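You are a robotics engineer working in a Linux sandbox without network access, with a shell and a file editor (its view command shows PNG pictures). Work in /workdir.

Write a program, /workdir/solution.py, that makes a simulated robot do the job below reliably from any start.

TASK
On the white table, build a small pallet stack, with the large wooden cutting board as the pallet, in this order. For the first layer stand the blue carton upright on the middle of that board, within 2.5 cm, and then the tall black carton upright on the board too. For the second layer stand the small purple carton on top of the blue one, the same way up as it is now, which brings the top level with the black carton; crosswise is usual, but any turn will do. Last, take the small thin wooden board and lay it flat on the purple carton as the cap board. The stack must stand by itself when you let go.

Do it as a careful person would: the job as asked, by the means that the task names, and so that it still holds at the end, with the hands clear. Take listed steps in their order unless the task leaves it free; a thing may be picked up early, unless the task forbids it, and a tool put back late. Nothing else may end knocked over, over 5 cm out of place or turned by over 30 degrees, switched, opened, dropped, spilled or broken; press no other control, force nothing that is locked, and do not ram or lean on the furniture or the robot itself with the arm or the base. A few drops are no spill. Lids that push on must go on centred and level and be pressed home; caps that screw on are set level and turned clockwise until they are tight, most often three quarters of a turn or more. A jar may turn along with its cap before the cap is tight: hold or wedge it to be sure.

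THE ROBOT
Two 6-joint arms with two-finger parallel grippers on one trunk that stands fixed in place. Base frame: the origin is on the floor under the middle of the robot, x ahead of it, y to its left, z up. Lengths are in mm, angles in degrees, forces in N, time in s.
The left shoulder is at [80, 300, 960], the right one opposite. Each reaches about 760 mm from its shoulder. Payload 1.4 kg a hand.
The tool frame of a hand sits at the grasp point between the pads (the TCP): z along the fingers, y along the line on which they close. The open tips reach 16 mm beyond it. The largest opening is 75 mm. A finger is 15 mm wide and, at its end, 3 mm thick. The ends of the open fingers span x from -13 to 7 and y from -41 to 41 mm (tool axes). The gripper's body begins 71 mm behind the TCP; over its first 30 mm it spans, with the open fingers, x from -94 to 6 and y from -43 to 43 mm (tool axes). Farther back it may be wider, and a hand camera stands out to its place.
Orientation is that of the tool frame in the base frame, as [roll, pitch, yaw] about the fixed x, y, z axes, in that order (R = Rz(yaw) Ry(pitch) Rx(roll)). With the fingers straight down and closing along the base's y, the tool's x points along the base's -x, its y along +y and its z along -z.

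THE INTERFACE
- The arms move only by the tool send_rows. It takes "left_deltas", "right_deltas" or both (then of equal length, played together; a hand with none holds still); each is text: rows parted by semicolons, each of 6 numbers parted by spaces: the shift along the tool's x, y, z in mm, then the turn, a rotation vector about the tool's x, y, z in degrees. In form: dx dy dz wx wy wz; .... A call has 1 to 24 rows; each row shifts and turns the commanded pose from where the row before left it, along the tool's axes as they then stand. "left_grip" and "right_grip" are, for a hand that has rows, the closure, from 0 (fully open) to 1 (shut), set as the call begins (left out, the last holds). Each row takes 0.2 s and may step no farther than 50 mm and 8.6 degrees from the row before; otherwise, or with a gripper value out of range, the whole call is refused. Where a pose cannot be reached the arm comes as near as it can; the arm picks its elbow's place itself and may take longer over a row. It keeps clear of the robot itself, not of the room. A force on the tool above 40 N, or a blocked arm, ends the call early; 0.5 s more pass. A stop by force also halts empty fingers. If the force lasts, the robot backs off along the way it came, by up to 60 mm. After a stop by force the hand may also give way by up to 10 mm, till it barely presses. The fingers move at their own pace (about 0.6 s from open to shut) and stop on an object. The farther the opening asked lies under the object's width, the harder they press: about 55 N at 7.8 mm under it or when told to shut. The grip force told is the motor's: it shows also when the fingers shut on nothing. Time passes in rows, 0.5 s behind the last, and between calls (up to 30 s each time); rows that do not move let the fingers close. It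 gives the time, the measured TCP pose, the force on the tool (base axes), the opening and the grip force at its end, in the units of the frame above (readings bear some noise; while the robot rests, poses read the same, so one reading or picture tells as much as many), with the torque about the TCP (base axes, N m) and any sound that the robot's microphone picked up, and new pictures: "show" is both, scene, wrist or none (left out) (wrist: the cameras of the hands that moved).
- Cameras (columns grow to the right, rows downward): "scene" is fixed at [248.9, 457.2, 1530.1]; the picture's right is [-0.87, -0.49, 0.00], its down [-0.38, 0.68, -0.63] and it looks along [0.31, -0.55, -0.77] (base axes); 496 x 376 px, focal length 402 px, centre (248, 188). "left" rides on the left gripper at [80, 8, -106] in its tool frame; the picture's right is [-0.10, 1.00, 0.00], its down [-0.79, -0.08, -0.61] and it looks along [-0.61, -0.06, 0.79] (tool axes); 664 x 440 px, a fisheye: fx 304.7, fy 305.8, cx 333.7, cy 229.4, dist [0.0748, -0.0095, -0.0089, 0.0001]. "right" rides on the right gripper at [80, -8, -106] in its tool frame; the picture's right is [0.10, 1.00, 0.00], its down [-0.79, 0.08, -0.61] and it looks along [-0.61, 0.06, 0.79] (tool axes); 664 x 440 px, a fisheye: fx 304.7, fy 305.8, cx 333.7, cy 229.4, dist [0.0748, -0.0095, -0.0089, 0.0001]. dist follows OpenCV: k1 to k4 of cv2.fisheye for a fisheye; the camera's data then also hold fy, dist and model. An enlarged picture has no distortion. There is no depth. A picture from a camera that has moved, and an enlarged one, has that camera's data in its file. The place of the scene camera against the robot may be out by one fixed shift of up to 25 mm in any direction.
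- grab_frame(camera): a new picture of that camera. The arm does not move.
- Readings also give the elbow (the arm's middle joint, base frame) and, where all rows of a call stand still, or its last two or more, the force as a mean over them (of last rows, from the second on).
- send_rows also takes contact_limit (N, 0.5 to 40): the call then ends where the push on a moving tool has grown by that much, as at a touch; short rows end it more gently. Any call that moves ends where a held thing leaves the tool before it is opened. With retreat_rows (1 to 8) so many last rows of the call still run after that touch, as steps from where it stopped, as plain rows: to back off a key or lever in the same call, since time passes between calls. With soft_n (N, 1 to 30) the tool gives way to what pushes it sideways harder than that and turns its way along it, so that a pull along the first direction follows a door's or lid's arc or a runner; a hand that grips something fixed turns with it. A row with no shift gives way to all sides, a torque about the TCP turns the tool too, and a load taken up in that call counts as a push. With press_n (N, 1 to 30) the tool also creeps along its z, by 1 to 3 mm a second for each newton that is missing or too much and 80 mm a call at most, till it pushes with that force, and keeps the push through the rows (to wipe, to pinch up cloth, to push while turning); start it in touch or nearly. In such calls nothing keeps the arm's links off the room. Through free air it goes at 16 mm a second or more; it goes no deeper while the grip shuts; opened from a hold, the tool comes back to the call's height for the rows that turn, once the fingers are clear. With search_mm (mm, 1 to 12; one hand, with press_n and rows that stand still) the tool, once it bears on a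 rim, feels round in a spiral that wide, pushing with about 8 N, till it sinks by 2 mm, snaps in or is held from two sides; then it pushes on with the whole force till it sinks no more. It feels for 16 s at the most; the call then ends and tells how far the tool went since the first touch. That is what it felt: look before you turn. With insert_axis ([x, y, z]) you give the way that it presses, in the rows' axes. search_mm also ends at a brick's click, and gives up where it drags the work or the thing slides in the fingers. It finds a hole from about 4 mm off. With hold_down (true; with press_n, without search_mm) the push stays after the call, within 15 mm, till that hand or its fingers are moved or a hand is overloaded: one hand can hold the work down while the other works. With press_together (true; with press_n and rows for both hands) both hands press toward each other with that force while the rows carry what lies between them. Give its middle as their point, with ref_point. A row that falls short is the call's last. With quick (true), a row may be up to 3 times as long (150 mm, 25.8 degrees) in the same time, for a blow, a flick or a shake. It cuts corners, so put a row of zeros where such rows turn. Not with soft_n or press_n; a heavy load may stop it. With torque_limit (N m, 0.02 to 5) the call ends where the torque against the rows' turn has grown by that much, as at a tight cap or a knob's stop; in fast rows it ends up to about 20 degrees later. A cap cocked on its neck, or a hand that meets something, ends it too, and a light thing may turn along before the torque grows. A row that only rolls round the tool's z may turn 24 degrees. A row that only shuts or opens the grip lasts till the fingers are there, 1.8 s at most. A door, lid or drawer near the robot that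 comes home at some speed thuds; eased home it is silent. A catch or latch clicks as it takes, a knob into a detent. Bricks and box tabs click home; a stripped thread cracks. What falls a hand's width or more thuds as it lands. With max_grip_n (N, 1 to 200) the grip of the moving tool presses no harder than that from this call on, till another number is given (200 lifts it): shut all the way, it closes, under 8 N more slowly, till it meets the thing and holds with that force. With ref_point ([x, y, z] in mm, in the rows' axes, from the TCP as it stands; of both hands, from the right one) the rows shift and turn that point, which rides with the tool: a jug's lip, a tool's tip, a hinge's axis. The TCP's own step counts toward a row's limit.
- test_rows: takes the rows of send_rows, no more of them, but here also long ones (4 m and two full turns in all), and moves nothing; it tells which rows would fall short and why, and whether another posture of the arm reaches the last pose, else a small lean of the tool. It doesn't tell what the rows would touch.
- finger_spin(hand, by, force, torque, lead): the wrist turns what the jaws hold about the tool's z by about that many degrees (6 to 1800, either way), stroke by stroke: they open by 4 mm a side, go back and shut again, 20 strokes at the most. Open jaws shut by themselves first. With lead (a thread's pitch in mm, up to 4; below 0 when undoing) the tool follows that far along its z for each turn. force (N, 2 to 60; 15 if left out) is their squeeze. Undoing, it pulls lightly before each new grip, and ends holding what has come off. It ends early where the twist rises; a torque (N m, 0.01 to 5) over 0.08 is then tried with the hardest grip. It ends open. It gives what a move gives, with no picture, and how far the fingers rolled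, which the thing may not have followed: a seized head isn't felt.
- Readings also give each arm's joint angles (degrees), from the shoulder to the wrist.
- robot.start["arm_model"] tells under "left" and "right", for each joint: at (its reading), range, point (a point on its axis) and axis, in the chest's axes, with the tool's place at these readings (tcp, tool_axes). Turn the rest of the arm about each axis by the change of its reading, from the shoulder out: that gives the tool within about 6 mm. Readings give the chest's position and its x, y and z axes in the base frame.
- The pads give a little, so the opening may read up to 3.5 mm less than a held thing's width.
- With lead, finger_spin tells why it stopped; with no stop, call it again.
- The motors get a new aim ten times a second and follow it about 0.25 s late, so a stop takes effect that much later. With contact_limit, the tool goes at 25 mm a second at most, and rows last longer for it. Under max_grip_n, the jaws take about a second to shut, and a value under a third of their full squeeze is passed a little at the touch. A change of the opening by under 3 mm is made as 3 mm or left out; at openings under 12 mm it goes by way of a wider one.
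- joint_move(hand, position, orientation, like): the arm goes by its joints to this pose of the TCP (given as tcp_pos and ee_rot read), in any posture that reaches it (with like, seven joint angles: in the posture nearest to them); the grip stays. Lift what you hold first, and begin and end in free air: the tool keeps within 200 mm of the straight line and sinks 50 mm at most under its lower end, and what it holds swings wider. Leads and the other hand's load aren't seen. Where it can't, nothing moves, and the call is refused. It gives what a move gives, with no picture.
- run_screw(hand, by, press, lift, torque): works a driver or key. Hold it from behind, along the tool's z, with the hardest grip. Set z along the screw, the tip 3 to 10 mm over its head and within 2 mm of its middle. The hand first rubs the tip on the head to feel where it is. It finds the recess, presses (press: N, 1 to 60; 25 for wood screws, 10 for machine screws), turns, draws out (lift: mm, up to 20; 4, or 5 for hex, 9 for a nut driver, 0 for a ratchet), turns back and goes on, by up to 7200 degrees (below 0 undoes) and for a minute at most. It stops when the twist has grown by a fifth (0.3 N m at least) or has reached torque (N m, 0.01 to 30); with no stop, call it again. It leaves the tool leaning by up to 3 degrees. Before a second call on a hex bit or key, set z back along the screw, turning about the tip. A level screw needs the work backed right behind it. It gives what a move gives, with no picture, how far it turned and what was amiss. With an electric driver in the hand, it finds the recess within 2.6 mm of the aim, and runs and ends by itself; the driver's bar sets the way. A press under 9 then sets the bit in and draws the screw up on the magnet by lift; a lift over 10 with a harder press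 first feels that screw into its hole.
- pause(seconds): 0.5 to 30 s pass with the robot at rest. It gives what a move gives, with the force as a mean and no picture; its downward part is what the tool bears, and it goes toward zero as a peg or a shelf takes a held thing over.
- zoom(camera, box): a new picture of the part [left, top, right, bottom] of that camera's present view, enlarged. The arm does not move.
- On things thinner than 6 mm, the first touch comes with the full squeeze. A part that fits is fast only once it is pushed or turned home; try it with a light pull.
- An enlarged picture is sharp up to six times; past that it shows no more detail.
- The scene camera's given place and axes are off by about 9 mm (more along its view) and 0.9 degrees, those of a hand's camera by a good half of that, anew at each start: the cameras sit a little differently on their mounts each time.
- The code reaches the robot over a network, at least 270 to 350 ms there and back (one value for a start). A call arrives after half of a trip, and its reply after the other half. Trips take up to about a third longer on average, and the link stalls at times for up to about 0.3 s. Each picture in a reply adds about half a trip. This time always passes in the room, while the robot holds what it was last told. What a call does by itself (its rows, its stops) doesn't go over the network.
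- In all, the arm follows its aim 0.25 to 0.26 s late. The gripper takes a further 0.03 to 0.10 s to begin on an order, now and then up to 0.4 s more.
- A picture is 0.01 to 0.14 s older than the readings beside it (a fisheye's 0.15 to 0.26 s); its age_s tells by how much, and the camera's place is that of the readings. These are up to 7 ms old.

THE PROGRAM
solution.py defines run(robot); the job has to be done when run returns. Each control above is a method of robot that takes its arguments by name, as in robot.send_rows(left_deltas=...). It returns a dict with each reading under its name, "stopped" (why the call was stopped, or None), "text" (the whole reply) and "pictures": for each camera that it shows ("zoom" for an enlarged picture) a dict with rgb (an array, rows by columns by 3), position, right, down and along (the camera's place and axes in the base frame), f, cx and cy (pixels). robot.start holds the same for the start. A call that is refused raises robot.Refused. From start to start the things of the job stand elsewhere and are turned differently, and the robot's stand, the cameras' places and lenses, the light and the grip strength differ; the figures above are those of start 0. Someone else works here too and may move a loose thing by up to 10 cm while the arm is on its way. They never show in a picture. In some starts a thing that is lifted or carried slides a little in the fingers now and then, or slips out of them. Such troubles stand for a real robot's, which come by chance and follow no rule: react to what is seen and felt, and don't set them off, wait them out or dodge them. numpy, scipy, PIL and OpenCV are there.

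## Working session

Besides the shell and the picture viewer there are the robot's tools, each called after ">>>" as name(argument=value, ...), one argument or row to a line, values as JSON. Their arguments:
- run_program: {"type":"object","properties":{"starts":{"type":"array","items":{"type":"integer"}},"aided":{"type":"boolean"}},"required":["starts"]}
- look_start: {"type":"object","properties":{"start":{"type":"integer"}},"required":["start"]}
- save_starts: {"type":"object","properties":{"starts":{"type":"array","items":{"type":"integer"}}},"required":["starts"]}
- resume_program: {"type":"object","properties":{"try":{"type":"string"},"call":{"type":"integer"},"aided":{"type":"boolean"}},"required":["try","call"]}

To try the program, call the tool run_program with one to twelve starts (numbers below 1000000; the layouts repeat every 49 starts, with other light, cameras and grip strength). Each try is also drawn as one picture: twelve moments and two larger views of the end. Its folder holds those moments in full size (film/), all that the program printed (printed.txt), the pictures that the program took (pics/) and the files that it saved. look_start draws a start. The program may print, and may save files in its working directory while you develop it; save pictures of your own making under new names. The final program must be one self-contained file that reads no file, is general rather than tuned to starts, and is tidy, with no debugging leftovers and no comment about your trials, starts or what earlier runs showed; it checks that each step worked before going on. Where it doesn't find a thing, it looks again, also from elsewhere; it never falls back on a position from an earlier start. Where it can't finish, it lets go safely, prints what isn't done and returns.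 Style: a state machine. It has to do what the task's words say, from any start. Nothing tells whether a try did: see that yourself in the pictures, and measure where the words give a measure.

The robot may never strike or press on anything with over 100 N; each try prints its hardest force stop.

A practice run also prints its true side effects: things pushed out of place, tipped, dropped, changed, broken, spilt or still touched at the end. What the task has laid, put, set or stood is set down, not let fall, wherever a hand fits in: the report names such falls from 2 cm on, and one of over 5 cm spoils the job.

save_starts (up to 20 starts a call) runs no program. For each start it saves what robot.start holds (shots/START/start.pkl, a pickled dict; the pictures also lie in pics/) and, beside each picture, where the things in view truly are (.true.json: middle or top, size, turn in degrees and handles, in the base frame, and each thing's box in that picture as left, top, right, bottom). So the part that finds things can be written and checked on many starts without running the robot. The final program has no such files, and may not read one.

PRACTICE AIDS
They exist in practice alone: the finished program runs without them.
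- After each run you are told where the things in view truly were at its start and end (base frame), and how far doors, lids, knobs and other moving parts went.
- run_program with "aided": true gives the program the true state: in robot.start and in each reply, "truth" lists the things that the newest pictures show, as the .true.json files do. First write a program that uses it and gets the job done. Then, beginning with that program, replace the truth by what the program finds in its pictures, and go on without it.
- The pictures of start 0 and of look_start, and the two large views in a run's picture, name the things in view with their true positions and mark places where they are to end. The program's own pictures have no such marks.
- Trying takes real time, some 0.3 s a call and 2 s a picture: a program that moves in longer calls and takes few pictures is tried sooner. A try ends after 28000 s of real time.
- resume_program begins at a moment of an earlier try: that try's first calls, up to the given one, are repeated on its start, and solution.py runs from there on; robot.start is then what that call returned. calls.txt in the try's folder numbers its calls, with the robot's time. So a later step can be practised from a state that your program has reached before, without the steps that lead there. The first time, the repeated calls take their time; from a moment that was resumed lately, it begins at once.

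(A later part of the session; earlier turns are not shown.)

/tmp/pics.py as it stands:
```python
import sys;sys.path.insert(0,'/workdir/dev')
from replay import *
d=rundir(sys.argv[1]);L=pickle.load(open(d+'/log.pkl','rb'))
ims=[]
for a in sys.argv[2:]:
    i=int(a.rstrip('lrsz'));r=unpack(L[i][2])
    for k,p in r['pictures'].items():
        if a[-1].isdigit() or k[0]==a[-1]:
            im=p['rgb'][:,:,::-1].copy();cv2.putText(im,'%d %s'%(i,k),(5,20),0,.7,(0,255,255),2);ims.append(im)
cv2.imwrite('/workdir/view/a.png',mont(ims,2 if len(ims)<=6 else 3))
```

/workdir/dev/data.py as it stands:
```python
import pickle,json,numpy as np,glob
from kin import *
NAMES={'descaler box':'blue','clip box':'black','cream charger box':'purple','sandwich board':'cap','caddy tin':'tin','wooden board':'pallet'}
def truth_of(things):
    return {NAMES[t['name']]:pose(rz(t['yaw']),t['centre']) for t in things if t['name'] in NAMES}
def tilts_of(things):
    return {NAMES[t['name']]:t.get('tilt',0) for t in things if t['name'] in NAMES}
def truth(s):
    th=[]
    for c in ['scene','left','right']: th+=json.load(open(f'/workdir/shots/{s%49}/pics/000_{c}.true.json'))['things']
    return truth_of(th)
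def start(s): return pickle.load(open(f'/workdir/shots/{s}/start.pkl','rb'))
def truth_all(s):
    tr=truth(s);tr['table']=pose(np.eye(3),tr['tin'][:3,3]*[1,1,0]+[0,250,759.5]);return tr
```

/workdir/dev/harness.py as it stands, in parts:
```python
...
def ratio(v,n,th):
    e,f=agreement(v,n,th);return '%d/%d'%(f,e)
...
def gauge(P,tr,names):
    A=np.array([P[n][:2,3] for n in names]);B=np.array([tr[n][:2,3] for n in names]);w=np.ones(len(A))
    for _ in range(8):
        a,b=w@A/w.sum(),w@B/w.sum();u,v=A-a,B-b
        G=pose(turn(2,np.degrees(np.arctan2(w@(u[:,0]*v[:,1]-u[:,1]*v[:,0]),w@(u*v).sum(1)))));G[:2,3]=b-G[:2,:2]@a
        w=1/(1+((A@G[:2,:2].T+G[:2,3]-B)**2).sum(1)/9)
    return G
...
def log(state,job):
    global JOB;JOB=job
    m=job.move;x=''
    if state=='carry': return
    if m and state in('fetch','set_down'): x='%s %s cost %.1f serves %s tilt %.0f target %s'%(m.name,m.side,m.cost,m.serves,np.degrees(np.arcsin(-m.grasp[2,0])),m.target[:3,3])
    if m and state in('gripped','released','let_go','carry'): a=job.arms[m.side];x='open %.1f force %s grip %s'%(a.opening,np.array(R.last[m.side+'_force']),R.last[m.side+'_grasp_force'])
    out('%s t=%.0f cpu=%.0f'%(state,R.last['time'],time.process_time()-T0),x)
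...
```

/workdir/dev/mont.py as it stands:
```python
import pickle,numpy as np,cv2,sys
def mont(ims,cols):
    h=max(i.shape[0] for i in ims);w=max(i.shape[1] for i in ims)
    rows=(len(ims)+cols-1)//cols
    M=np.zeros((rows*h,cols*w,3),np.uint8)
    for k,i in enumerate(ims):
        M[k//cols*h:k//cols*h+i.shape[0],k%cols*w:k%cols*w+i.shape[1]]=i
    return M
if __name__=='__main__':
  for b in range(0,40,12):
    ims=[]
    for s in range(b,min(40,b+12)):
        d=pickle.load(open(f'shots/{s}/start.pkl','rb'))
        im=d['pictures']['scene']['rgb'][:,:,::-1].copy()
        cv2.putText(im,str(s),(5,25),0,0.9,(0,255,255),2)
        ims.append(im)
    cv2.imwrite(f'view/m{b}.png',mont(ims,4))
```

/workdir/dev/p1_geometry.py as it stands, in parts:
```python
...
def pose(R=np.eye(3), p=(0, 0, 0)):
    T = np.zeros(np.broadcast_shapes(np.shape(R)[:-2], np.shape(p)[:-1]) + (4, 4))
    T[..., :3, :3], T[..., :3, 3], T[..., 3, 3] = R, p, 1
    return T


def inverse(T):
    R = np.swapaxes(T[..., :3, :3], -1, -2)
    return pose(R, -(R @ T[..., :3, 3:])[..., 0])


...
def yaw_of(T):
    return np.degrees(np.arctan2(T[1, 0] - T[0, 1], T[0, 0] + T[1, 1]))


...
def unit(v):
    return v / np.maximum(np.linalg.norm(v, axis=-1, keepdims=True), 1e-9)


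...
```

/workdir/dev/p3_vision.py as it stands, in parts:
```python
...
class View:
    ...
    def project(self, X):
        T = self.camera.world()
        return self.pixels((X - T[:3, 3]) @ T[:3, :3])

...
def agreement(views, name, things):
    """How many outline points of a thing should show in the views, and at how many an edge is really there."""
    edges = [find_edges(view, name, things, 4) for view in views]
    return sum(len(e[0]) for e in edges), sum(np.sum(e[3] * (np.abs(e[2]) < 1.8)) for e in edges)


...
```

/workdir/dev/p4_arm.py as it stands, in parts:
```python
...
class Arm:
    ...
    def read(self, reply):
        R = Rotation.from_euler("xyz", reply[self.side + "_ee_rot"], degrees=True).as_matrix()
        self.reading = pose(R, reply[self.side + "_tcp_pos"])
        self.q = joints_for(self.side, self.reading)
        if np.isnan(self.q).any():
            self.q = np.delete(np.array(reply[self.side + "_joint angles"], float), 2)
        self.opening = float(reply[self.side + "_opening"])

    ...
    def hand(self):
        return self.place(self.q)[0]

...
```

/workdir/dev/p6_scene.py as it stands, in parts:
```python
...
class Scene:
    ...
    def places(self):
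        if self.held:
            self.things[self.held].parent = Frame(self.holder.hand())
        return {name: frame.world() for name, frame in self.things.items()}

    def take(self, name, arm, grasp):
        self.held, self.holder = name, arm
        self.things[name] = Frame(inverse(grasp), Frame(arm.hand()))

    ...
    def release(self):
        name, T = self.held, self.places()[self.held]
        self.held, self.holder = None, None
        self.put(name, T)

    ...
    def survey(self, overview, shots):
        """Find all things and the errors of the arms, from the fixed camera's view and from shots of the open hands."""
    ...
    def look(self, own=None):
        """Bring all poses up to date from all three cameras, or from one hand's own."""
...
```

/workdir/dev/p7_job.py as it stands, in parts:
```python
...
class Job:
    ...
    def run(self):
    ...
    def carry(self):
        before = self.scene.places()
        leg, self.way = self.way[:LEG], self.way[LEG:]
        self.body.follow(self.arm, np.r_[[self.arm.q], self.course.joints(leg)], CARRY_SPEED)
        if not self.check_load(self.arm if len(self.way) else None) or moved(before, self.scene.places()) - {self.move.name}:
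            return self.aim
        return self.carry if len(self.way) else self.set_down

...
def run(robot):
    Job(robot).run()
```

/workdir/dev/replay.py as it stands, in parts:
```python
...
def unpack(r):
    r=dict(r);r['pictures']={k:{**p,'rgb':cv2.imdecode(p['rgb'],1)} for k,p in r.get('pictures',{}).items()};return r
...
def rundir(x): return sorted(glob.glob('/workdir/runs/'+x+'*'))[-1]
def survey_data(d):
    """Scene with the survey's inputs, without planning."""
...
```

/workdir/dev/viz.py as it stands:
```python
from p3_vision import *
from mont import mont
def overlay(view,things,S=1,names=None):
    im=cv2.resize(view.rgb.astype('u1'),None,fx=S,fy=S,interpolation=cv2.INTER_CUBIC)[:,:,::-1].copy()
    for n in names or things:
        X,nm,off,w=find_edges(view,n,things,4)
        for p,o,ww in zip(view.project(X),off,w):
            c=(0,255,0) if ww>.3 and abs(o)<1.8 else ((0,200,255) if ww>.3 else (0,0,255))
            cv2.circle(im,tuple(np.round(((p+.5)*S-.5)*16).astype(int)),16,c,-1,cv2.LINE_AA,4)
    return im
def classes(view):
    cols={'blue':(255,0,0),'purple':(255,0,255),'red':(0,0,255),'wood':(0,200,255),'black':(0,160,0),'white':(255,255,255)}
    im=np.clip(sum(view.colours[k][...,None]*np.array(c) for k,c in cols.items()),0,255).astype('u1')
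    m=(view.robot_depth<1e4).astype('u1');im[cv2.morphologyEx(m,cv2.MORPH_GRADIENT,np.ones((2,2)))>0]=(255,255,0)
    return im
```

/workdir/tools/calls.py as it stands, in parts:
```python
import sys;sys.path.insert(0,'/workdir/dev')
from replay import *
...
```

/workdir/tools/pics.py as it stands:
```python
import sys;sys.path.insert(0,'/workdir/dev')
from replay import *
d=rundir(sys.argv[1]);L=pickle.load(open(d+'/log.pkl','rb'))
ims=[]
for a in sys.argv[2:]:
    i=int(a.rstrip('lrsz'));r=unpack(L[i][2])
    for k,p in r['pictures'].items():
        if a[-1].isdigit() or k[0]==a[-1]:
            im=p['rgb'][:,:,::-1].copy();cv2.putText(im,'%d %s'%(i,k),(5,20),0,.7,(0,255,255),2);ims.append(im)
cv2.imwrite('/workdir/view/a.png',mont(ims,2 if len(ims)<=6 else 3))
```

```bash
cd /workdir; for s in 16; do echo == $s; cut -c1-200 runs/011_start$s/trace.txt; done; for s in 18 2 19; do echo == $s; grep -E 'gripped|!!|STOP|stopped|SOUND' runs/011_start$s/trace.txt | cut -c1-200; done
```

```text
== 16
survey t=0 cpu=0 
 views ['0.84', '0.79', '0.87', '0.82', '0.81', '0.82', '0.91', '0.88', '0.91', '0.83', '0.75']
  [26] pal 658/671(-1,1,0,0) blu 342/410(2,2,-0,-0) bla 354/614(-1,2,1,1) pur 297/314(-1,-1,-0,-0) tin 119/169(0,-2,0,0) cap 469/490(1,-1,-0,-0)  
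choose t=66 cpu=12 
fetch t=66 cpu=13 blue left cost 2.4 serves None tilt 60 target [598.6 -63.8 839. ]
  [32]   
enter t=89 cpu=14 
  [38]   
grip t=98 cpu=14 
SOUND heard: crack
gripped t=104 cpu=14 open 45.4 force [-3.1  0.4  1.1] grip 27.1
lift t=104 cpu=14 
   dev [41] 9 mm 0.4 deg
   dev [42] 22 mm 3.2 deg
  [44] *BLU 122/127+4/6+0/9(9,1,5,0) grasp [-8.6  1.1 34.6] lean 3.3/3 z 833 
aim t=109 cpu=15 
   dev [45] 9 mm 1.9 deg
  [46] *BLU 121/127(9,0,6,-0) grasp [-8.5  1.3 34.6] lean 4.0/4 z 841 
  [48] *BLU 123/128(7,-1,6,0) grasp [-8.4  1.3 34.6] lean 0.8/1 z 868 
  [50] *BLU 127/129(8,-1,6,-1) grasp [-8.4  1.3 34.6] lean 1.0/1 z 875 
   dev [51] 12 mm 1.0 deg
  [52] *BLU 125/128(8,-1,6,0) grasp [-8.4  1.3 34.6] lean 0.9/1 z 858 
  [54] *BLU 125/129(9,-1,5,0) grasp [-8.4  1.2 34.6] lean 0.4/0 z 862 
  [57] *BLU 127/129+3/24+0/20(9,-1,5,0) grasp [-8.4  1.3 34.6] lean 0.8/0 z 862 
set_down t=133 cpu=19 blue left cost 0.8 serves None tilt 60 target [599.2 -63.2 838.9]
  [62] *BLU 128/130+3/24+0/20(10,-0,5,0) grasp [-8.4  1.2 34.6] lean 0.4/0 z 850 
  [66] *BLU 126/128+1/25+0/19(10,1,5,0) grasp [-8.2  1.  34.6] lean 0.7/1 z 844 
let_go t=147 cpu=22 open 45.4 force [-3.6  1.8  1. ] grip 25.7
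released t=152 cpu=22 open 72.2 force [ 0.4  0.5 -0.3] grip 0.0
  [71] *blu 101/101+2/17+2/24(11,0,0,1) *tin 9/29+19/28+0/0(1,-1,0,0)  
choose t=158 cpu=23 
fetch t=158 cpu=26 black left cost 9.0 serves None tilt 40 target [556.   35.7 876.2]
  [76] *blu 39/56+14/18+18/24(0,1,-0,-4) *bla 34/91+24/37+20/29(-0,2,1,1)  
choose t=171 cpu=28 
fetch t=171 cpu=31 black left cost 9.8 serves None tilt 40 target [556.2  35.5 876.2]
  [80] *blu 40/58+14/18+18/24(0,2,-0,-4) *bla 34/93+25/37+20/29(-0,2,1,1)  
enter t=181 cpu=32 
  [85] *blu 45/56+13/17+8/10(1,2,-0,-5)  
grip t=190 cpu=32 
gripped t=199 cpu=33 open 55.6 force [ 0.3  0.7 -0.3] grip 28.8
lift t=199 cpu=33 
SOUND heard: crack
   dev [91] 11 mm 1.9 deg
stopped the black has left the hand t=203 cpu=33 
recover t=203 cpu=33 
  !! [93] black moved [450. 158. 882.] -> [452. 159. 862.] yaw -161->-161 tilt 0
  [96] *blu 43/60+13/17+10/14(-0,2,-0,-5) *bla 17/95+21/35+15/24(-1,-0,1,1)  
choose t=209 cpu=34 
fetch t=209 cpu=37 black left cost 9.8 serves None tilt 40 target [556.   35.5 876.2]
  [101] *blu 40/58+12/17+18/24(-0,2,-0,-4) *bla 14/93+25/37+20/29(-0,-0,1,1)  
enter t=220 cpu=39 
  [108] *blu 44/57+13/17+10/13(0,2,-0,-5) *bla 61/104+17/26+6/17(4,9,1,12)  
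choose t=238 cpu=40 
fetch t=238 cpu=43 black left cost 9.9 serves None tilt 40 target [556.1  35.8 876.2]
  [114] *blu 42/63+14/18+18/23(0,1,-0,-4) *bla 17/92+27/38+18/29(-1,3,1,10)  
enter t=247 cpu=45 
  [120] *blu 23/38+14/18+9/11(0,1,-0,-4) *bla 67/104+18/27+5/17(5,16,1,24)  
choose t=264 cpu=46 
fetch t=264 cpu=50 black left cost 9.7 serves None tilt 40 target [556.5  35.5 876.2]
  [126] *blu 13/32+14/18+16/19(0,2,-0,-4) *bla 24/93+26/36+20/31(0,2,1,8)  
choose t=273 cpu=51 
fetch t=273 cpu=54 black left cost 9.8 serves None tilt 40 target [556.8  35.6 876.2]
  [131] *blu 39/60+14/18+18/24(0,1,-0,-4) *bla 16/93+25/35+20/30(-0,2,1,8)  
enter t=284 cpu=56 
  [136] *blu 25/40+14/18+9/11(0,1,0,-4) *bla 73/102+17/27+6/18(4,13,1,17)  
choose t=300 cpu=57 
fetch t=300 cpu=60 black left cost 9.7 serves None tilt 40 target [556.   35.3 876.2]
  [142] *blu 19/42+14/18+17/22(0,1,0,-4) *bla 17/92+25/36+18/30(-0,2,1,8)  
choose t=309 cpu=61 
fetch t=309 cpu=64 black left cost 9.7 serves None tilt 40 target [556.5  35.6 876.2]
  [147] *blu 44/64+14/18+17/24(0,0,0,-4) *bla 14/91+25/35+20/30(-0,3,1,8)  
enter t=319 cpu=65 
  [152] *blu 25/41+14/18+10/13(0,1,0,-4) *bla 67/107+17/27+6/18(4,14,1,21)  
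choose t=335 cpu=67 
fetch t=335 cpu=70 black left cost 9.7 serves None tilt 40 target [556.1  35.3 876.2]
  [158] *blu 16/37+14/18+17/21(0,1,0,-3) *bla 23/92+25/35+19/30(0,2,1,9)  
choose t=344 cpu=71 
fetch t=344 cpu=75 black left cost 9.8 serves None tilt 60 target [656.3  28.1 876.2]
  [164] *blu 30/47+14/18+27/36(0,1,0,-4) *bla 36/97+29/34+23/37(0,3,1,9)  
enter t=357 cpu=76 
  [170] *blu 21/30+14/18+17/22(-0,1,0,-4) *bla 29/85+15/25+14/22(-0,3,1,9)  
grip t=368 cpu=77 
  !! [172] black moved [452. 159. 862.] -> [452. 160. 863.] yaw -161->-155 tilt 0
gripped t=374 cpu=77 open 53.5 force [-0.2 -0.9 -0.1] grip 26.6
stopped the fingers have missed the black t=374 cpu=77 
recover t=374 cpu=77 
  [176] *blu 23/39+14/18+20/30(-0,0,0,-4) *bla 45/112+22/30+21/30(1,1,1,4)  
choose t=379 cpu=79 
fetch t=379 cpu=82 black left cost 9.6 serves None tilt 40 target [556.5  34.7 876.2]
  [181] *blu 46/66+14/18+18/24(0,0,0,-4) *bla 15/93+25/36+21/30(1,1,1,4)  
enter t=392 cpu=83 
  [186] *blu 23/39+14/18+8/11(0,0,0,-4) *bla 76/105+21/25+6/18(4,11,1,16)  
choose t=408 cpu=85 
fetch t=408 cpu=87 black left cost 9.5 serves None tilt 40 target [556.3  35.1 876.2]
  [192] *blu 14/35+14/18+17/22(-0,1,0,-3) *bla 19/91+31/38+27/32(1,3,1,8)  
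choose t=417 cpu=89 
fetch t=417 cpu=92 black left cost 9.7 serves None tilt 40 target [556.8  35.5 876.2]
  [197] *blu 36/58+14/18+16/23(0,0,0,-4) *bla 12/92+28/39+26/32(1,3,1,8)  
enter t=427 cpu=93 
  [202] *blu 18/33+14/18+9/12(0,1,0,-3) *bla 79/103+23/27+5/17(4,13,1,17)  
choose t=442 cpu=94 
finish t=442 cpu=94 
  [208] *blu 0/1+14/18+26/36(0,1,0,-3) *bla 32/42+30/40+31/40(2,2,1,8)  
== 18
gripped t=119 cpu=13 open 48.8 force [ 2.5 -1.2 -0.5] grip 26.1
  !! [93] black moved [428. 209. 863.] -> [428. 212. 864.] yaw 4->4 tilt 2
  !! [94] black moved [428. 212. 864.] -> [429. 217. 863.] yaw 4->15 tilt 0
gripped t=208 cpu=32 open 58.5 force [ 1.5 -0.6  0.9] grip 26.1
gripped t=317 cpu=63 open 38.2 force [-0.7 -0.1  2.3] grip 26.4
== 2
gripped t=104 cpu=14 open 46.8 force [-1.7  0.8  1.2] grip 28.0
gripped t=198 cpu=30 open 56.4 force [-3.9  0.7 -0.3] grip 27.6
gripped t=316 cpu=55 open 37.7 force [-0.4 -1.   2.2] grip 28.9
  !! [187] cap moved [ 620. -320.  885.] -> [ 621. -320.  888.] yaw 0->0 tilt 5
gripped t=413 cpu=73 open 9.6 force [ 1.2  0.1 -0.6] grip 44.2
== 19
gripped t=106 cpu=11 open 47.7 force [-1.2 -1.4  2.3] grip 26.2
SOUND heard: crack
gripped t=190 cpu=23 open 54.2 force [ 0.3 -1.3 -0.9] grip 25.8
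stopped the black has left the hand t=194 cpu=23 
  !! [87] black moved [506. 290. 879.] -> [504. 291. 863.] yaw -69->-69 tilt 0
  !! [103] black moved [504. 291. 862.] -> [501. 291. 863.] yaw -69->-75 tilt 0
gripped t=227 cpu=29 open 53.9 force [5.3 2.1 0.5] grip 26.2
stopped the fingers have missed the black t=227 cpu=29 
  !! [121] black moved [501. 291. 862.] -> [504. 286. 863.] yaw -75->-85 tilt 1
  !! [128] black moved [506. 286. 862.] -> [503. 285. 863.] yaw -85->-88 tilt 1
gripped t=274 cpu=37 open 53.1 force [ 4.4 -0.6 -0.8] grip 26.1
stopped the fingers have missed the black t=274 cpu=37 
gripped t=317 cpu=50 open 54.2 force [-1.2 -0.7  0.5] grip 28.3
gripped t=419 cpu=71 open 37.8 force [ 0.2  1.1 -0.7] grip 27.2
gripped t=554 cpu=111 open 9.8 force [ 0.8  0.7 -0.6] grip 41.8
```

```bash
cd /workdir; cut -c1-190 runs/011_start18/trace.txt | grep -v '^choose' | sed -n 20,62p; python3 /tmp/pics.py 011_start16 76 85
```

```text
  [64] BLU 135/141+17/23+34/35(1,1,1,1) *bla 0/0+13/37+17/57(3,6,1,14) *tin 8/32+13/19+9/17(0,0,0,0) grasp [-0.2  0.1 45.5] lean 0.2/0 z 861 
aim t=146 cpu=19 
  [67] BLU 137/140+18/23+33/35(2,2,1,1) *bla 0/0+13/37+16/57(3,6,1,13) *tin 13/39+14/19+10/20(1,1,0,0) grasp [-0.6 -0.3 45.5] lean 0.2/0 z 856 
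set_down t=152 cpu=21 blue left cost 0.8 serves None tilt 60 target [578.8 -58.6 839.1]
  [72] BLU 138/140+19/24+31/35(1,1,2,1) *bla 0/0+13/37+15/57(3,6,1,13) *tin 11/39+13/19+12/22(1,0,0,0) grasp [-0.7 -0.2 45.5] lean 0.2/1 z 847 
  [76] BLU 138/140+9/14+30/37(1,1,2,1) *bla 0/0+13/37+16/57(3,6,1,13) *tin 11/37+13/19+12/23(0,-0,0,0) grasp [-0.5 -0.4 45.5] lean 0.6/0 z 841 
let_go t=167 cpu=26 open 48.8 force [ 1.3 -0.5 -0.7] grip 26.0
released t=172 cpu=26 open 71.8 force [ 0.   0.6 -0.2] grip 0.0
  [81] *bla 0/0+11/26+16/57(3,6,1,13)  
fetch t=179 cpu=30 black left cost 10.4 serves None tilt 40 target [539.2  40.5 876.6]
  [86] *bla 57/92+14/34+14/57(3,7,0,13)  
enter t=192 cpu=32 
  [92] *bla 68/97+15/26+9/36(0,6,-0,11)  
grip t=203 cpu=32 
  !! [93] black moved [428. 209. 863.] -> [428. 212. 864.] yaw 4->4 tilt 2
  !! [94] black moved [428. 212. 864.] -> [429. 217. 863.] yaw 4->15 tilt 0
gripped t=208 cpu=32 open 58.5 force [ 1.5 -0.6  0.9] grip 26.1
lift t=208 cpu=32 
   dev [95] 11 mm 2.1 deg
  [98] BLA 71/97+10/26+12/44(1,2,0,-0) grasp [-5.   0.9 62.2] lean 3.0/1 z 882 
aim t=213 cpu=34 
  [100] BLA 88/99(3,2,1,1) grasp [-4.   0.3 61.7] lean 0.6/0 z 897 
  [102] BLA 89/99(2,2,1,1) *tin 4/16(0,-0,0,0) grasp [-3.8  0.1 61.6] lean 2.3/2 z 910 
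  [104] BLA 90/99(2,2,2,1) *tin 5/19(0,-1,0,0) grasp [-3.6 -0.1 61.5] lean 2.5/2 z 905 
  [107] BLA 84/100+13/14+25/41(1,2,1,2) *tin 15/34+12/18+11/23(0,-1,0,0) grasp [-3.9 -0.3 62. ] lean 1.7/2 z 896 
set_down t=231 cpu=38 black left cost 9.3 serves None tilt 42 target [538.9  40.7 876.6]
  [110] *BLA 80/99+11/15+36/40(2,2,0,3) grasp [-3.5 -0.6 61.7] lean 0.6/0 z 886 
  [114] BLA 82/99+9/10+38/41(2,1,-0,2) grasp [-4.3 -0.8 62.1] lean 0.4/0 z 877 
let_go t=243 cpu=41 open 58.5 force [ 1.  -1.2 -0.6] grip 26.7
released t=248 cpu=41 open 75.0 force [ 5.1 -3.5  0.3] grip 0.0
  [119]   
fetch t=254 cpu=61 purple right cost 12.6 serves None tilt 60 target [579.7 -58.4 938.9]
  [128] *tin 8/10+8/21+10/23(0,-1,0,0)  
enter t=296 cpu=62 
  [135] *tin 6/10+0/0+10/23(0,-2,0,0)  
grip t=308 cpu=63 
gripped t=317 cpu=63 open 38.2 force [-0.7 -0.1  2.3] grip 26.4
lift t=317 cpu=63 
   dev [141] 9 mm 1.8 deg
   dev [142] 16 mm 2.9 deg
  [144] PUR 9/15+72/112+11/18(-0,-2,-1,-1) *tin 6/10+0/0+9/22(1,-2,0,0) grasp [-17.   -0.4  15.4] lean 5.0/3 z 804 
aim t=322 cpu=65 
  [146] PUR 74/109(1,-0,1,-1) *tin 11/32(1,-2,0,0) grasp [-17.6  -0.4  15. ] lean 2.6/2 z 818 
```

View /workdir/runs/011_start19/film.png

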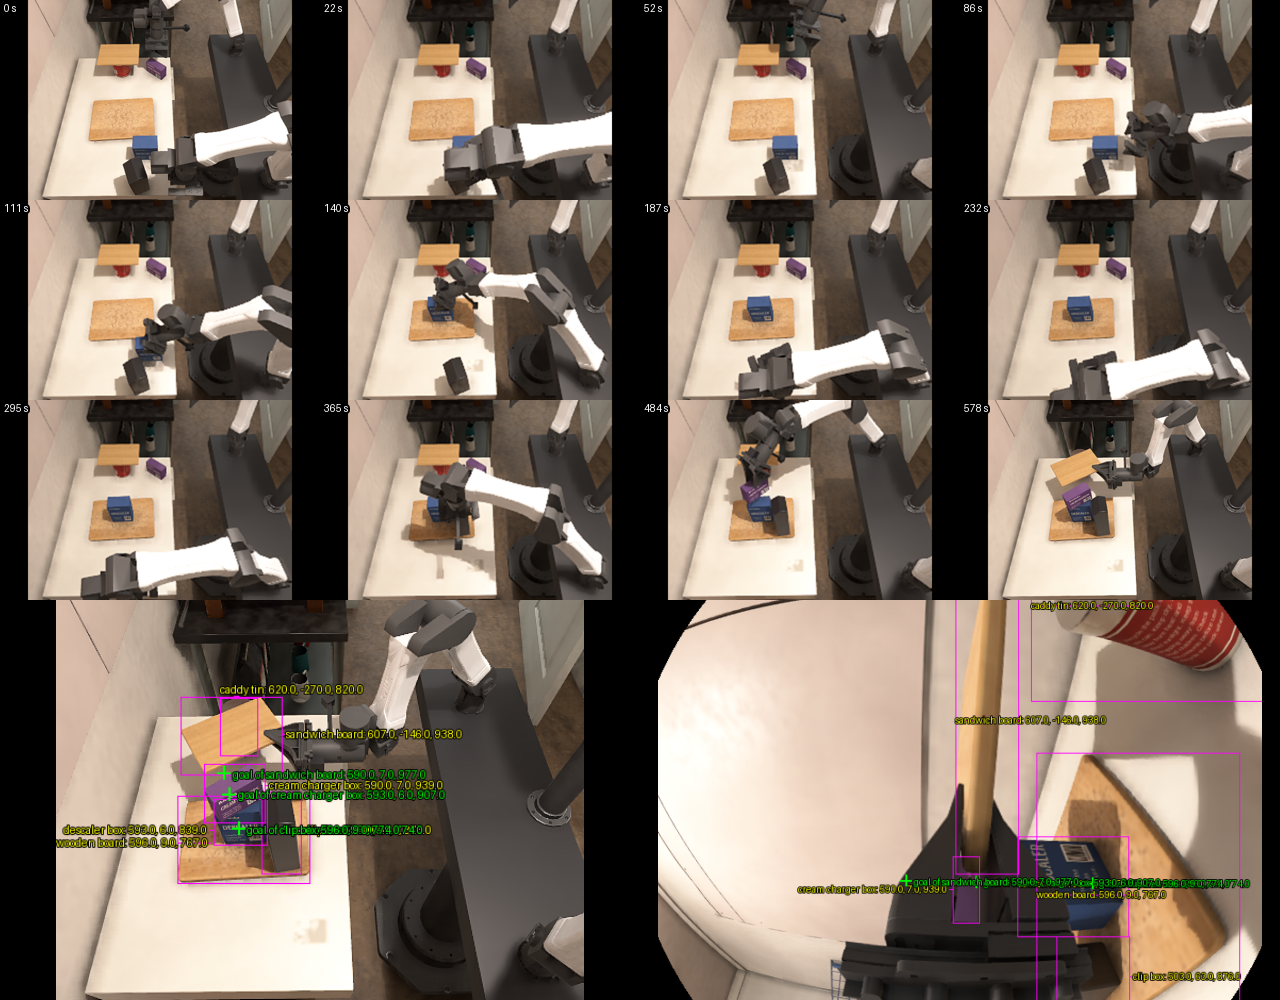

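View /workdir/view/a.png

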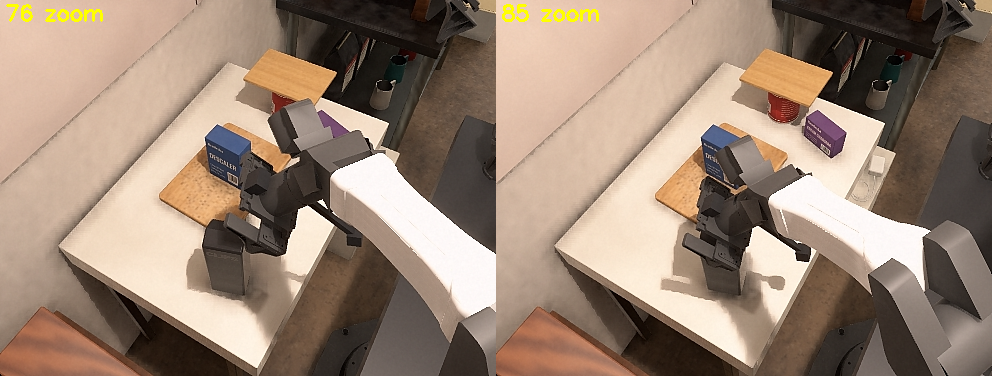

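```bash
cd /workdir; cut -c1-190 runs/011_start18/trace.txt | grep -v '^choose' | sed -n 1,20p;echo; tail -12 runs/011_start19/trace.txt | cut -c1-190; echo; tail -32 runs/011_start2/trace.txt | cut -c1-190
```

```text
survey t=0 cpu=0 
 views ['0.75', '0.89', '0.82', '0.72', '0.91', '0.93', '0.88', '0.94', '0.88', '0.91', '0.88']
  [26] pal 758/765(-1,0,-0,-0) blu 362/411(1,1,-0,-0) bla 392/594(-1,1,1,0) pur 276/301(-1,-0,-0,0) tin 125/188(0,-1,0,0) cap 473/504(1,-1,0,-0)  
fetch t=67 cpu=9 blue left cost 2.3 serves None tilt 60 target [578.9 -59.  839. ]
  [32] *bla 0/0+15/37+18/57(2,10,1,-2)  
fetch t=88 cpu=11 blue left cost 2.3 serves None tilt 60 target [579.1 -58.5 839. ]
  [36] *bla 0/0+15/38+19/57(3,10,0,-2)  
enter t=95 cpu=12 
  [44] *bla 0/0+15/37+17/57(3,10,0,-2)  
grip t=110 cpu=13 
gripped t=119 cpu=13 open 48.8 force [ 2.5 -1.2 -0.5] grip 26.1
lift t=119 cpu=13 
   dev [51] 21 mm 2.9 deg
  [53] BLU 127/139+4/9+37/37(1,2,1,1) *bla 0/0+15/37+17/57(2,9,0,-2) grasp [-0.8 -0.  45.5] lean 2.9/3 z 829 
aim t=125 cpu=15 
  [55] BLU 129/140(1,1,1,1) *bla 0/0(2,9,0,-2) grasp [-0.7  0.  45.4] lean 3.4/4 z 840 
  [57] BLU 131/140(2,1,1,-0) *bla 0/0(2,9,0,-2) grasp [-0.8  0.3 45.4] lean 2.6/3 z 862 
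  [59] BLU 134/139(1,1,1,0) *bla 0/0(2,9,0,-2) grasp [-0.7  0.2 45.4] lean 0.8/1 z 878 
  [61] BLU 134/139(1,0,2,1) *bla 0/0(2,9,0,-2) *tin 9/24(1,0,0,0) grasp [-0.8  0.2 45.5] lean 0.5/1 z 867 
  [64] BLU 135/141+17/23+34/35(1,1,1,1) *bla 0/0+13/37+17/57(3,6,1,14) *tin 8/32+13/19+9/17(0,0,0,0) grasp [-0.2  0.1 45.5] lean 0.2/0 z 861 

enter t=539 cpu=110 
  [248] *bla 12/21+0/0+23/41(3,5,1,-3) *tin 3/3+38/71+5/12(2,-1,0,0)  
grip t=549 cpu=111 
gripped t=554 cpu=111 open 9.8 force [ 0.8  0.7 -0.6] grip 41.8
lift t=554 cpu=111 
  [253] *bla 13/22+0/0+24/41(3,4,1,-3) *tin 5/5+46/82+4/14(1,-1,0,0) CAP 0/0+74/86+42/42(-0,-5,1,1) grasp [-70.4  48.7   0.1] lean 0.9/1 z 905 
aim t=559 cpu=113 
  [255] *bla 0/0(3,4,1,-3) *tin 42/83(1,1,1,0) CAP 77/86(2,-3,2,1) grasp [-72.7  50.6   0.5] lean 0.6/1 z 906 
  [257] *bla 0/0(3,4,1,-3) CAP 75/86(5,-1,-0,1) grasp [-73.1  50.6   0.6] lean 1.0/1 z 902 
  [259] *bla 0/0(3,4,1,-3) *tin 19/38(2,-0,1,0) *CAP 48/85(6,20,-1,9) grasp [-78.1  44.    1.3] lean 2.2/1 z 937 
aim t=578 cpu=119 
finish t=578 cpu=123 

fetch t=380 cpu=71 cap right cost 6.0 serves None tilt 0 target [641.9 -34.7 978.7]
  [180]   
enter t=399 cpu=72 
  [185]   
grip t=407 cpu=73 
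  !! [187] cap moved [ 620. -320.  885.] -> [ 621. -320.  888.] yaw 0->0 tilt 5
gripped t=413 cpu=73 open 9.6 force [ 1.2  0.1 -0.6] grip 44.2
lift t=413 cpu=73 
   dev [189] 11 mm 3.0 deg
  [191] *tin 14/16+48/105+8/17(0,-6,1,0) CAP 7/7+76/82+41/44(0,-2,1,-1) grasp [-73.9  42.6   0. ] lean 7.3/7 z 899 
aim t=418 cpu=75 
  [193] *tin 40/88(1,-6,1,0) *CAP 96/97(-1,-3,2,-5) grasp [-76.4  38.2   0.1] lean 6.0/6 z 922 
aim t=428 cpu=79 
  [195] *tin 36/78(1,-6,1,0) *CAP 96/97(-2,-6,3,-8) grasp [-75.8  39.    0.1] lean 4.9/5 z 945 
aim t=434 cpu=82 
  [197] *tin 28/72(0,-7,1,0) *CAP 94/96(-3,-6,3,-8) grasp [-75.6  36.6   0.1] lean 3.7/4 z 973 
  [199] *tin 25/62(-1,-6,1,0) *CAP 94/96(-4,-7,1,-9) grasp [-74.4  38.1   0.1] lean 2.2/2 z 1000 
  [201] *tin 18/54(-1,-7,1,0) *CAP 97/99(-7,-8,2,-9) grasp [-72.9  38.2   0.1] lean 1.9/1 z 1020 
  [203] *blu 0/22(1,1,-0,-0) *tin 18/49(-0,-7,1,0) *CAP 97/99(-8,-14,2,-11) grasp [-71.9  40.7   0. ] lean 0.7/1 z 1006 
aim t=451 cpu=86 
  [206] *blu 0/0+0/23+0/13(0,1,-0,-0) *tin 14/18+11/27+0/20(1,-6,1,0) CAP 11/11+37/79+53/55(2,-2,-1,-0) grasp [-73.9  45.3   0.8] lean 1.4/1 z 997 {'blue'}
aim t=455 cpu=88 
  [209] *blu 0/0+0/30+0/14(-0,0,-0,-0) *tin 14/16+11/29+0/19(1,-7,1,0) CAP 8/9+68/93+42/52(1,0,-1,0) grasp [-74.2  42.1   0.9] lean 1.5/1 z 991 {'blue'}
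set_down t=461 cpu=90 cap right cost 4.5 serves None tilt 0 target [638.8 -38.4 978.8]
  [213] *blu 0/0+0/30+1/14(-0,1,-0,-0) *tin 14/16+13/27+0/19(1,-7,1,0) CAP 6/8+67/80+52/55(2,-3,-0,0) grasp [-74.3  45.4   0.6] lean 0.3/1 z 986 {'blue'}
  [216] *blu 0/0+0/31+0/14(-0,1,-0,-0) *tin 14/15+14/27+0/21(2,-7,1,0) CAP 7/8+30/45+48/51(2,-3,-1,0) grasp [-74.7  47.1   0.9] lean 1.8/1 z 978 {'blue'}
let_go t=473 cpu=94 open 9.6 force [-1.2 -1.2  0.1] grip 43.7
released t=478 cpu=94 open 52.3 force [-1.3 -1.1  0.7] grip 0.0
  [221] *blu 0/5+14/29+3/18(-36,67,-0,-12) *tin 11/11+11/11+0/20(4,-20,0,0)  
choose t=484 cpu=96 
finish t=484 cpu=96 
  [228] *blu 0/0+8/9+1/15(7,8,-0,-16) *tin 13/20+1/39+0/20(5,-19,0,0)  {'tin'}
```

```bash
cd /workdir; cat > dev/perc.py <<'E'
"""Replay only the perception of a recorded run."""
from replay import *
from data import truth_of,tilts_of
import time
np.set_printoptions(precision=1,suppress=True,linewidth=200)
class Feed:
    def __init__(s,log): s.log=log;s.i=0;s.start=unpack(log[0][2])
    def send_rows(s,**k): r=unpack(s.log[s.i][2]);s.i+=1;return {**r,'stopped':None}
    def zoom(s,**k):
        assert s.log[s.i][0]=='zoom';r=unpack(s.log[s.i][2]);s.i+=1;return r
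def looks(d,upto=10**9):
    """yields (call, scene, views, truth, tilts, gauge) after each full look"""
    got={}
    p6_scene.DEBUG=lambda kind,sc,shots,views: got.update(views=views,shots=shots)
    sc,ov,shots=survey_data(d);log=sc.body.robot.log;ok=sc.survey(ov,shots)
    first=next(i for i,(n,k,r) in enumerate(log) if 'left_grip' in k or 'right_grip' in k)
    truth={};tilts={}
    for n,k,r in log[:first]:
        if r.get('truth'): truth.update(truth_of(r['truth']))
    if not truth:
        from data import truth_all
        truth=truth_all(int(d.split('start')[-1]));truth.pop('table');aided=False
    else: aided=True
    P=sc.places();G=harness.gauge(P,truth,[n for n in truth if n in P])
    yield 0,sc,got['views'],dict(truth),tilts,G
    feed=sc.body.robot=Feed(log);i=first
    while i<min(len(log),upto+1):
        n,k,r=log[i]
        if r.get('truth'): truth.update(truth_of(r['truth']));tilts.update(tilts_of(r['truth']))
        if n=='send_rows':
            for a in sc.arms.values(): a.read(r)
            for s,a in sc.arms.items():
                g=k.get(s+'_grip')
                if g==1 and a.opening>4 and not sc.held:
                    P=sc.places();name=min(STEPS,key=lambda m:gap([(SHAPES[m],P[m])],a.hand()[None,None,:3,3])[0])
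                    gr=inverse(P[name])@a.hand()
                    if name=='cap':
                        y=UP*np.sign(gr[2,1]);z=unit(gr[:3,2]*[1,1,0]);gr=pose(np.c_[np.cross(y,z),y,z],gr[:3,3]*[1,1,0])
                    sc.take(name,a,gr)
                elif g is not None and g<1 and sc.holder is a: sc.release()
            if k.get('show')=='wrist' and i+1<len(log) and log[i+1][0]=='zoom':
                feed.i=i;sc.look();yield i,sc,got['views'],dict(truth) if aided else {},tilts,G
        i+=1
def errors(sc,truth,G):
    return {n:np.r_[(G@T)[:3,3]-truth[n][:3,3],0 if n=='tin' else (yaw_of(G@T)-yaw_of(truth[n])+90)%180-90] for n,T in sc.places().items() if n in truth}
if __name__=='__main__':
    v='-v' in sys.argv
    for a in [a for a in sys.argv[1:] if a!='-v']:
        d=rundir(a);E={};t0=time.process_time();k=0
        for i,sc,views,truth,tilts,G in looks(d):
            line=[];k+=1
            for n,e in errors(sc,truth,G).items():
                ex,f=agreement(views,n,sc.things)
                E.setdefault(n,[]).append((np.linalg.norm(e[:3]),abs(e[3]),f/ex if ex>15 else np.nan,i))
                if np.linalg.norm(e[:3])>6 or abs(e[3])>3.5 or (ex>15 and f<.45*ex): line.append('%s %s(%.0f,%.0f,%.0f,%.0f)'%(n.upper() if n==sc.held else n,'+'.join(harness.ratio([w],n,sc.things) for w in views),*e))
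            if v and (line or sc.lost): print('  [%d]'%i,*line,sc.lost or '')
        print(d.split('/')[-1],'%d looks %.0fs'%(k,time.process_time()-t0),' '.join('%s %.0f@%d/%.0fd/%.2f'%(n[:3],np.max(np.array(e)[:,0]),e[np.argmax(np.array(e)[:,0])][3],np.max(np.array(e)[:,1]),np.nanmin(np.array(e)[:,2])) for n,e in E.items()),flush=True)
E
cat > /tmp/ov.py <<'E'
import sys;sys.path.insert(0,'/workdir/dev')
from perc import *
# usage: run name S call[:viewidx]...
name=sys.argv[2];want=[(int(a.split(':')[0]),[int(c) for c in a.split(':')[1]]) for a in sys.argv[3:]];ims=[]
for i,sc,views,truth,tilts,G in looks(rundir(sys.argv[1]),max(w[0] for w in want)):
    for c,idx in want:
        if c==i:
            for j in idx:
                v=views[j];uv=v.project(carry(sc.places()[name],SHAPES[name].corners));lo,hi=uv.min(0)-25,uv.max(0)+25
                lo=np.maximum(lo,0).astype(int);hi=np.minimum(hi,v.size).astype(int)
                if (hi-lo).min()<10: continue
                S=min(5,380/(hi-lo).max());sl=(slice(int(lo[1]*S),int(hi[1]*S)),slice(int(lo[0]*S),int(hi[0]*S)))
                a=overlay(v,sc.things,S,[name])[sl].copy();b=cv2.resize(classes(v),None,fx=S,fy=S)[sl]
                cv2.putText(a,'%d:%d %s'%(i,j,harness.ratio([v],name,sc.things)),(3,14),0,.5,(0,255,255),1);ims+=[a,b]
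cv2.imwrite('/workdir/view/a.png',mont(ims,4))
E
cp /tmp/ov.py tools/; python3 /tmp/ov.py 011_start18 black 0:0 31:12 85:02 91:0
```

```text
(no output)
```

View /workdir/view/a.png

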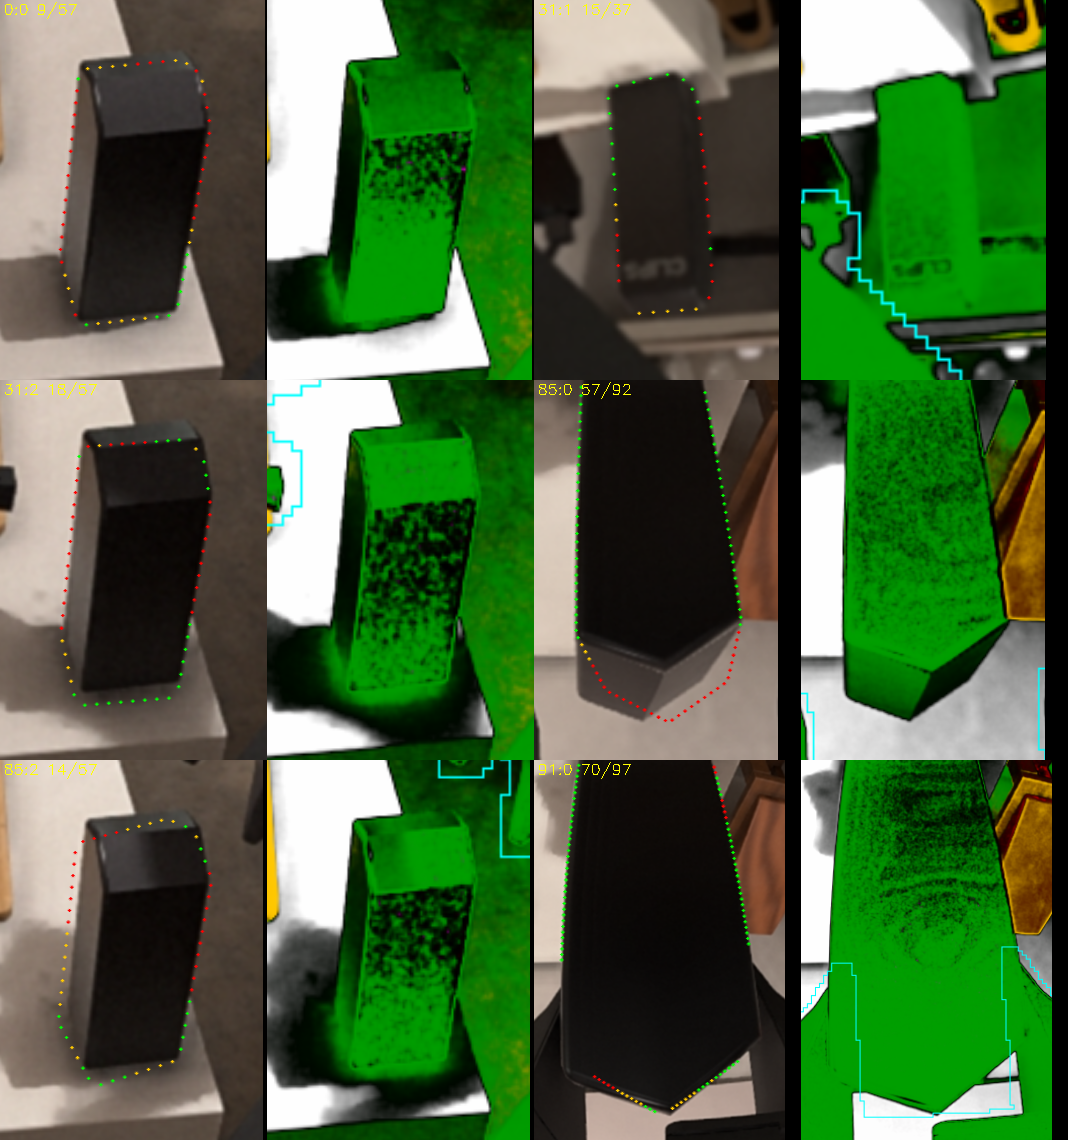

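```bash
cd /workdir; python3 /tmp/ov.py 011_start2 blue 205:12 227:12 ; cp view/a.png view/b.png; python3 /tmp/ov.py 011_start2 tin 179:012 205:012; python3 -c "
import cv2,sys;sys.path.insert(0,'dev')
from mont import mont
a=cv2.imread('view/a.png');b=cv2.imread('view/b.png');cv2.imwrite('view/a.png',cv2.resize(cv2.vconcat([cv2.copyMakeBorder(x,0,0,0,max(a.shape[1],b.shape[1])-x.shape[1],0) for x in (b,a)]),None,fx=.75,fy=.75,interpolation=cv2.INTER_AREA))"
```

```text
(no output)
```

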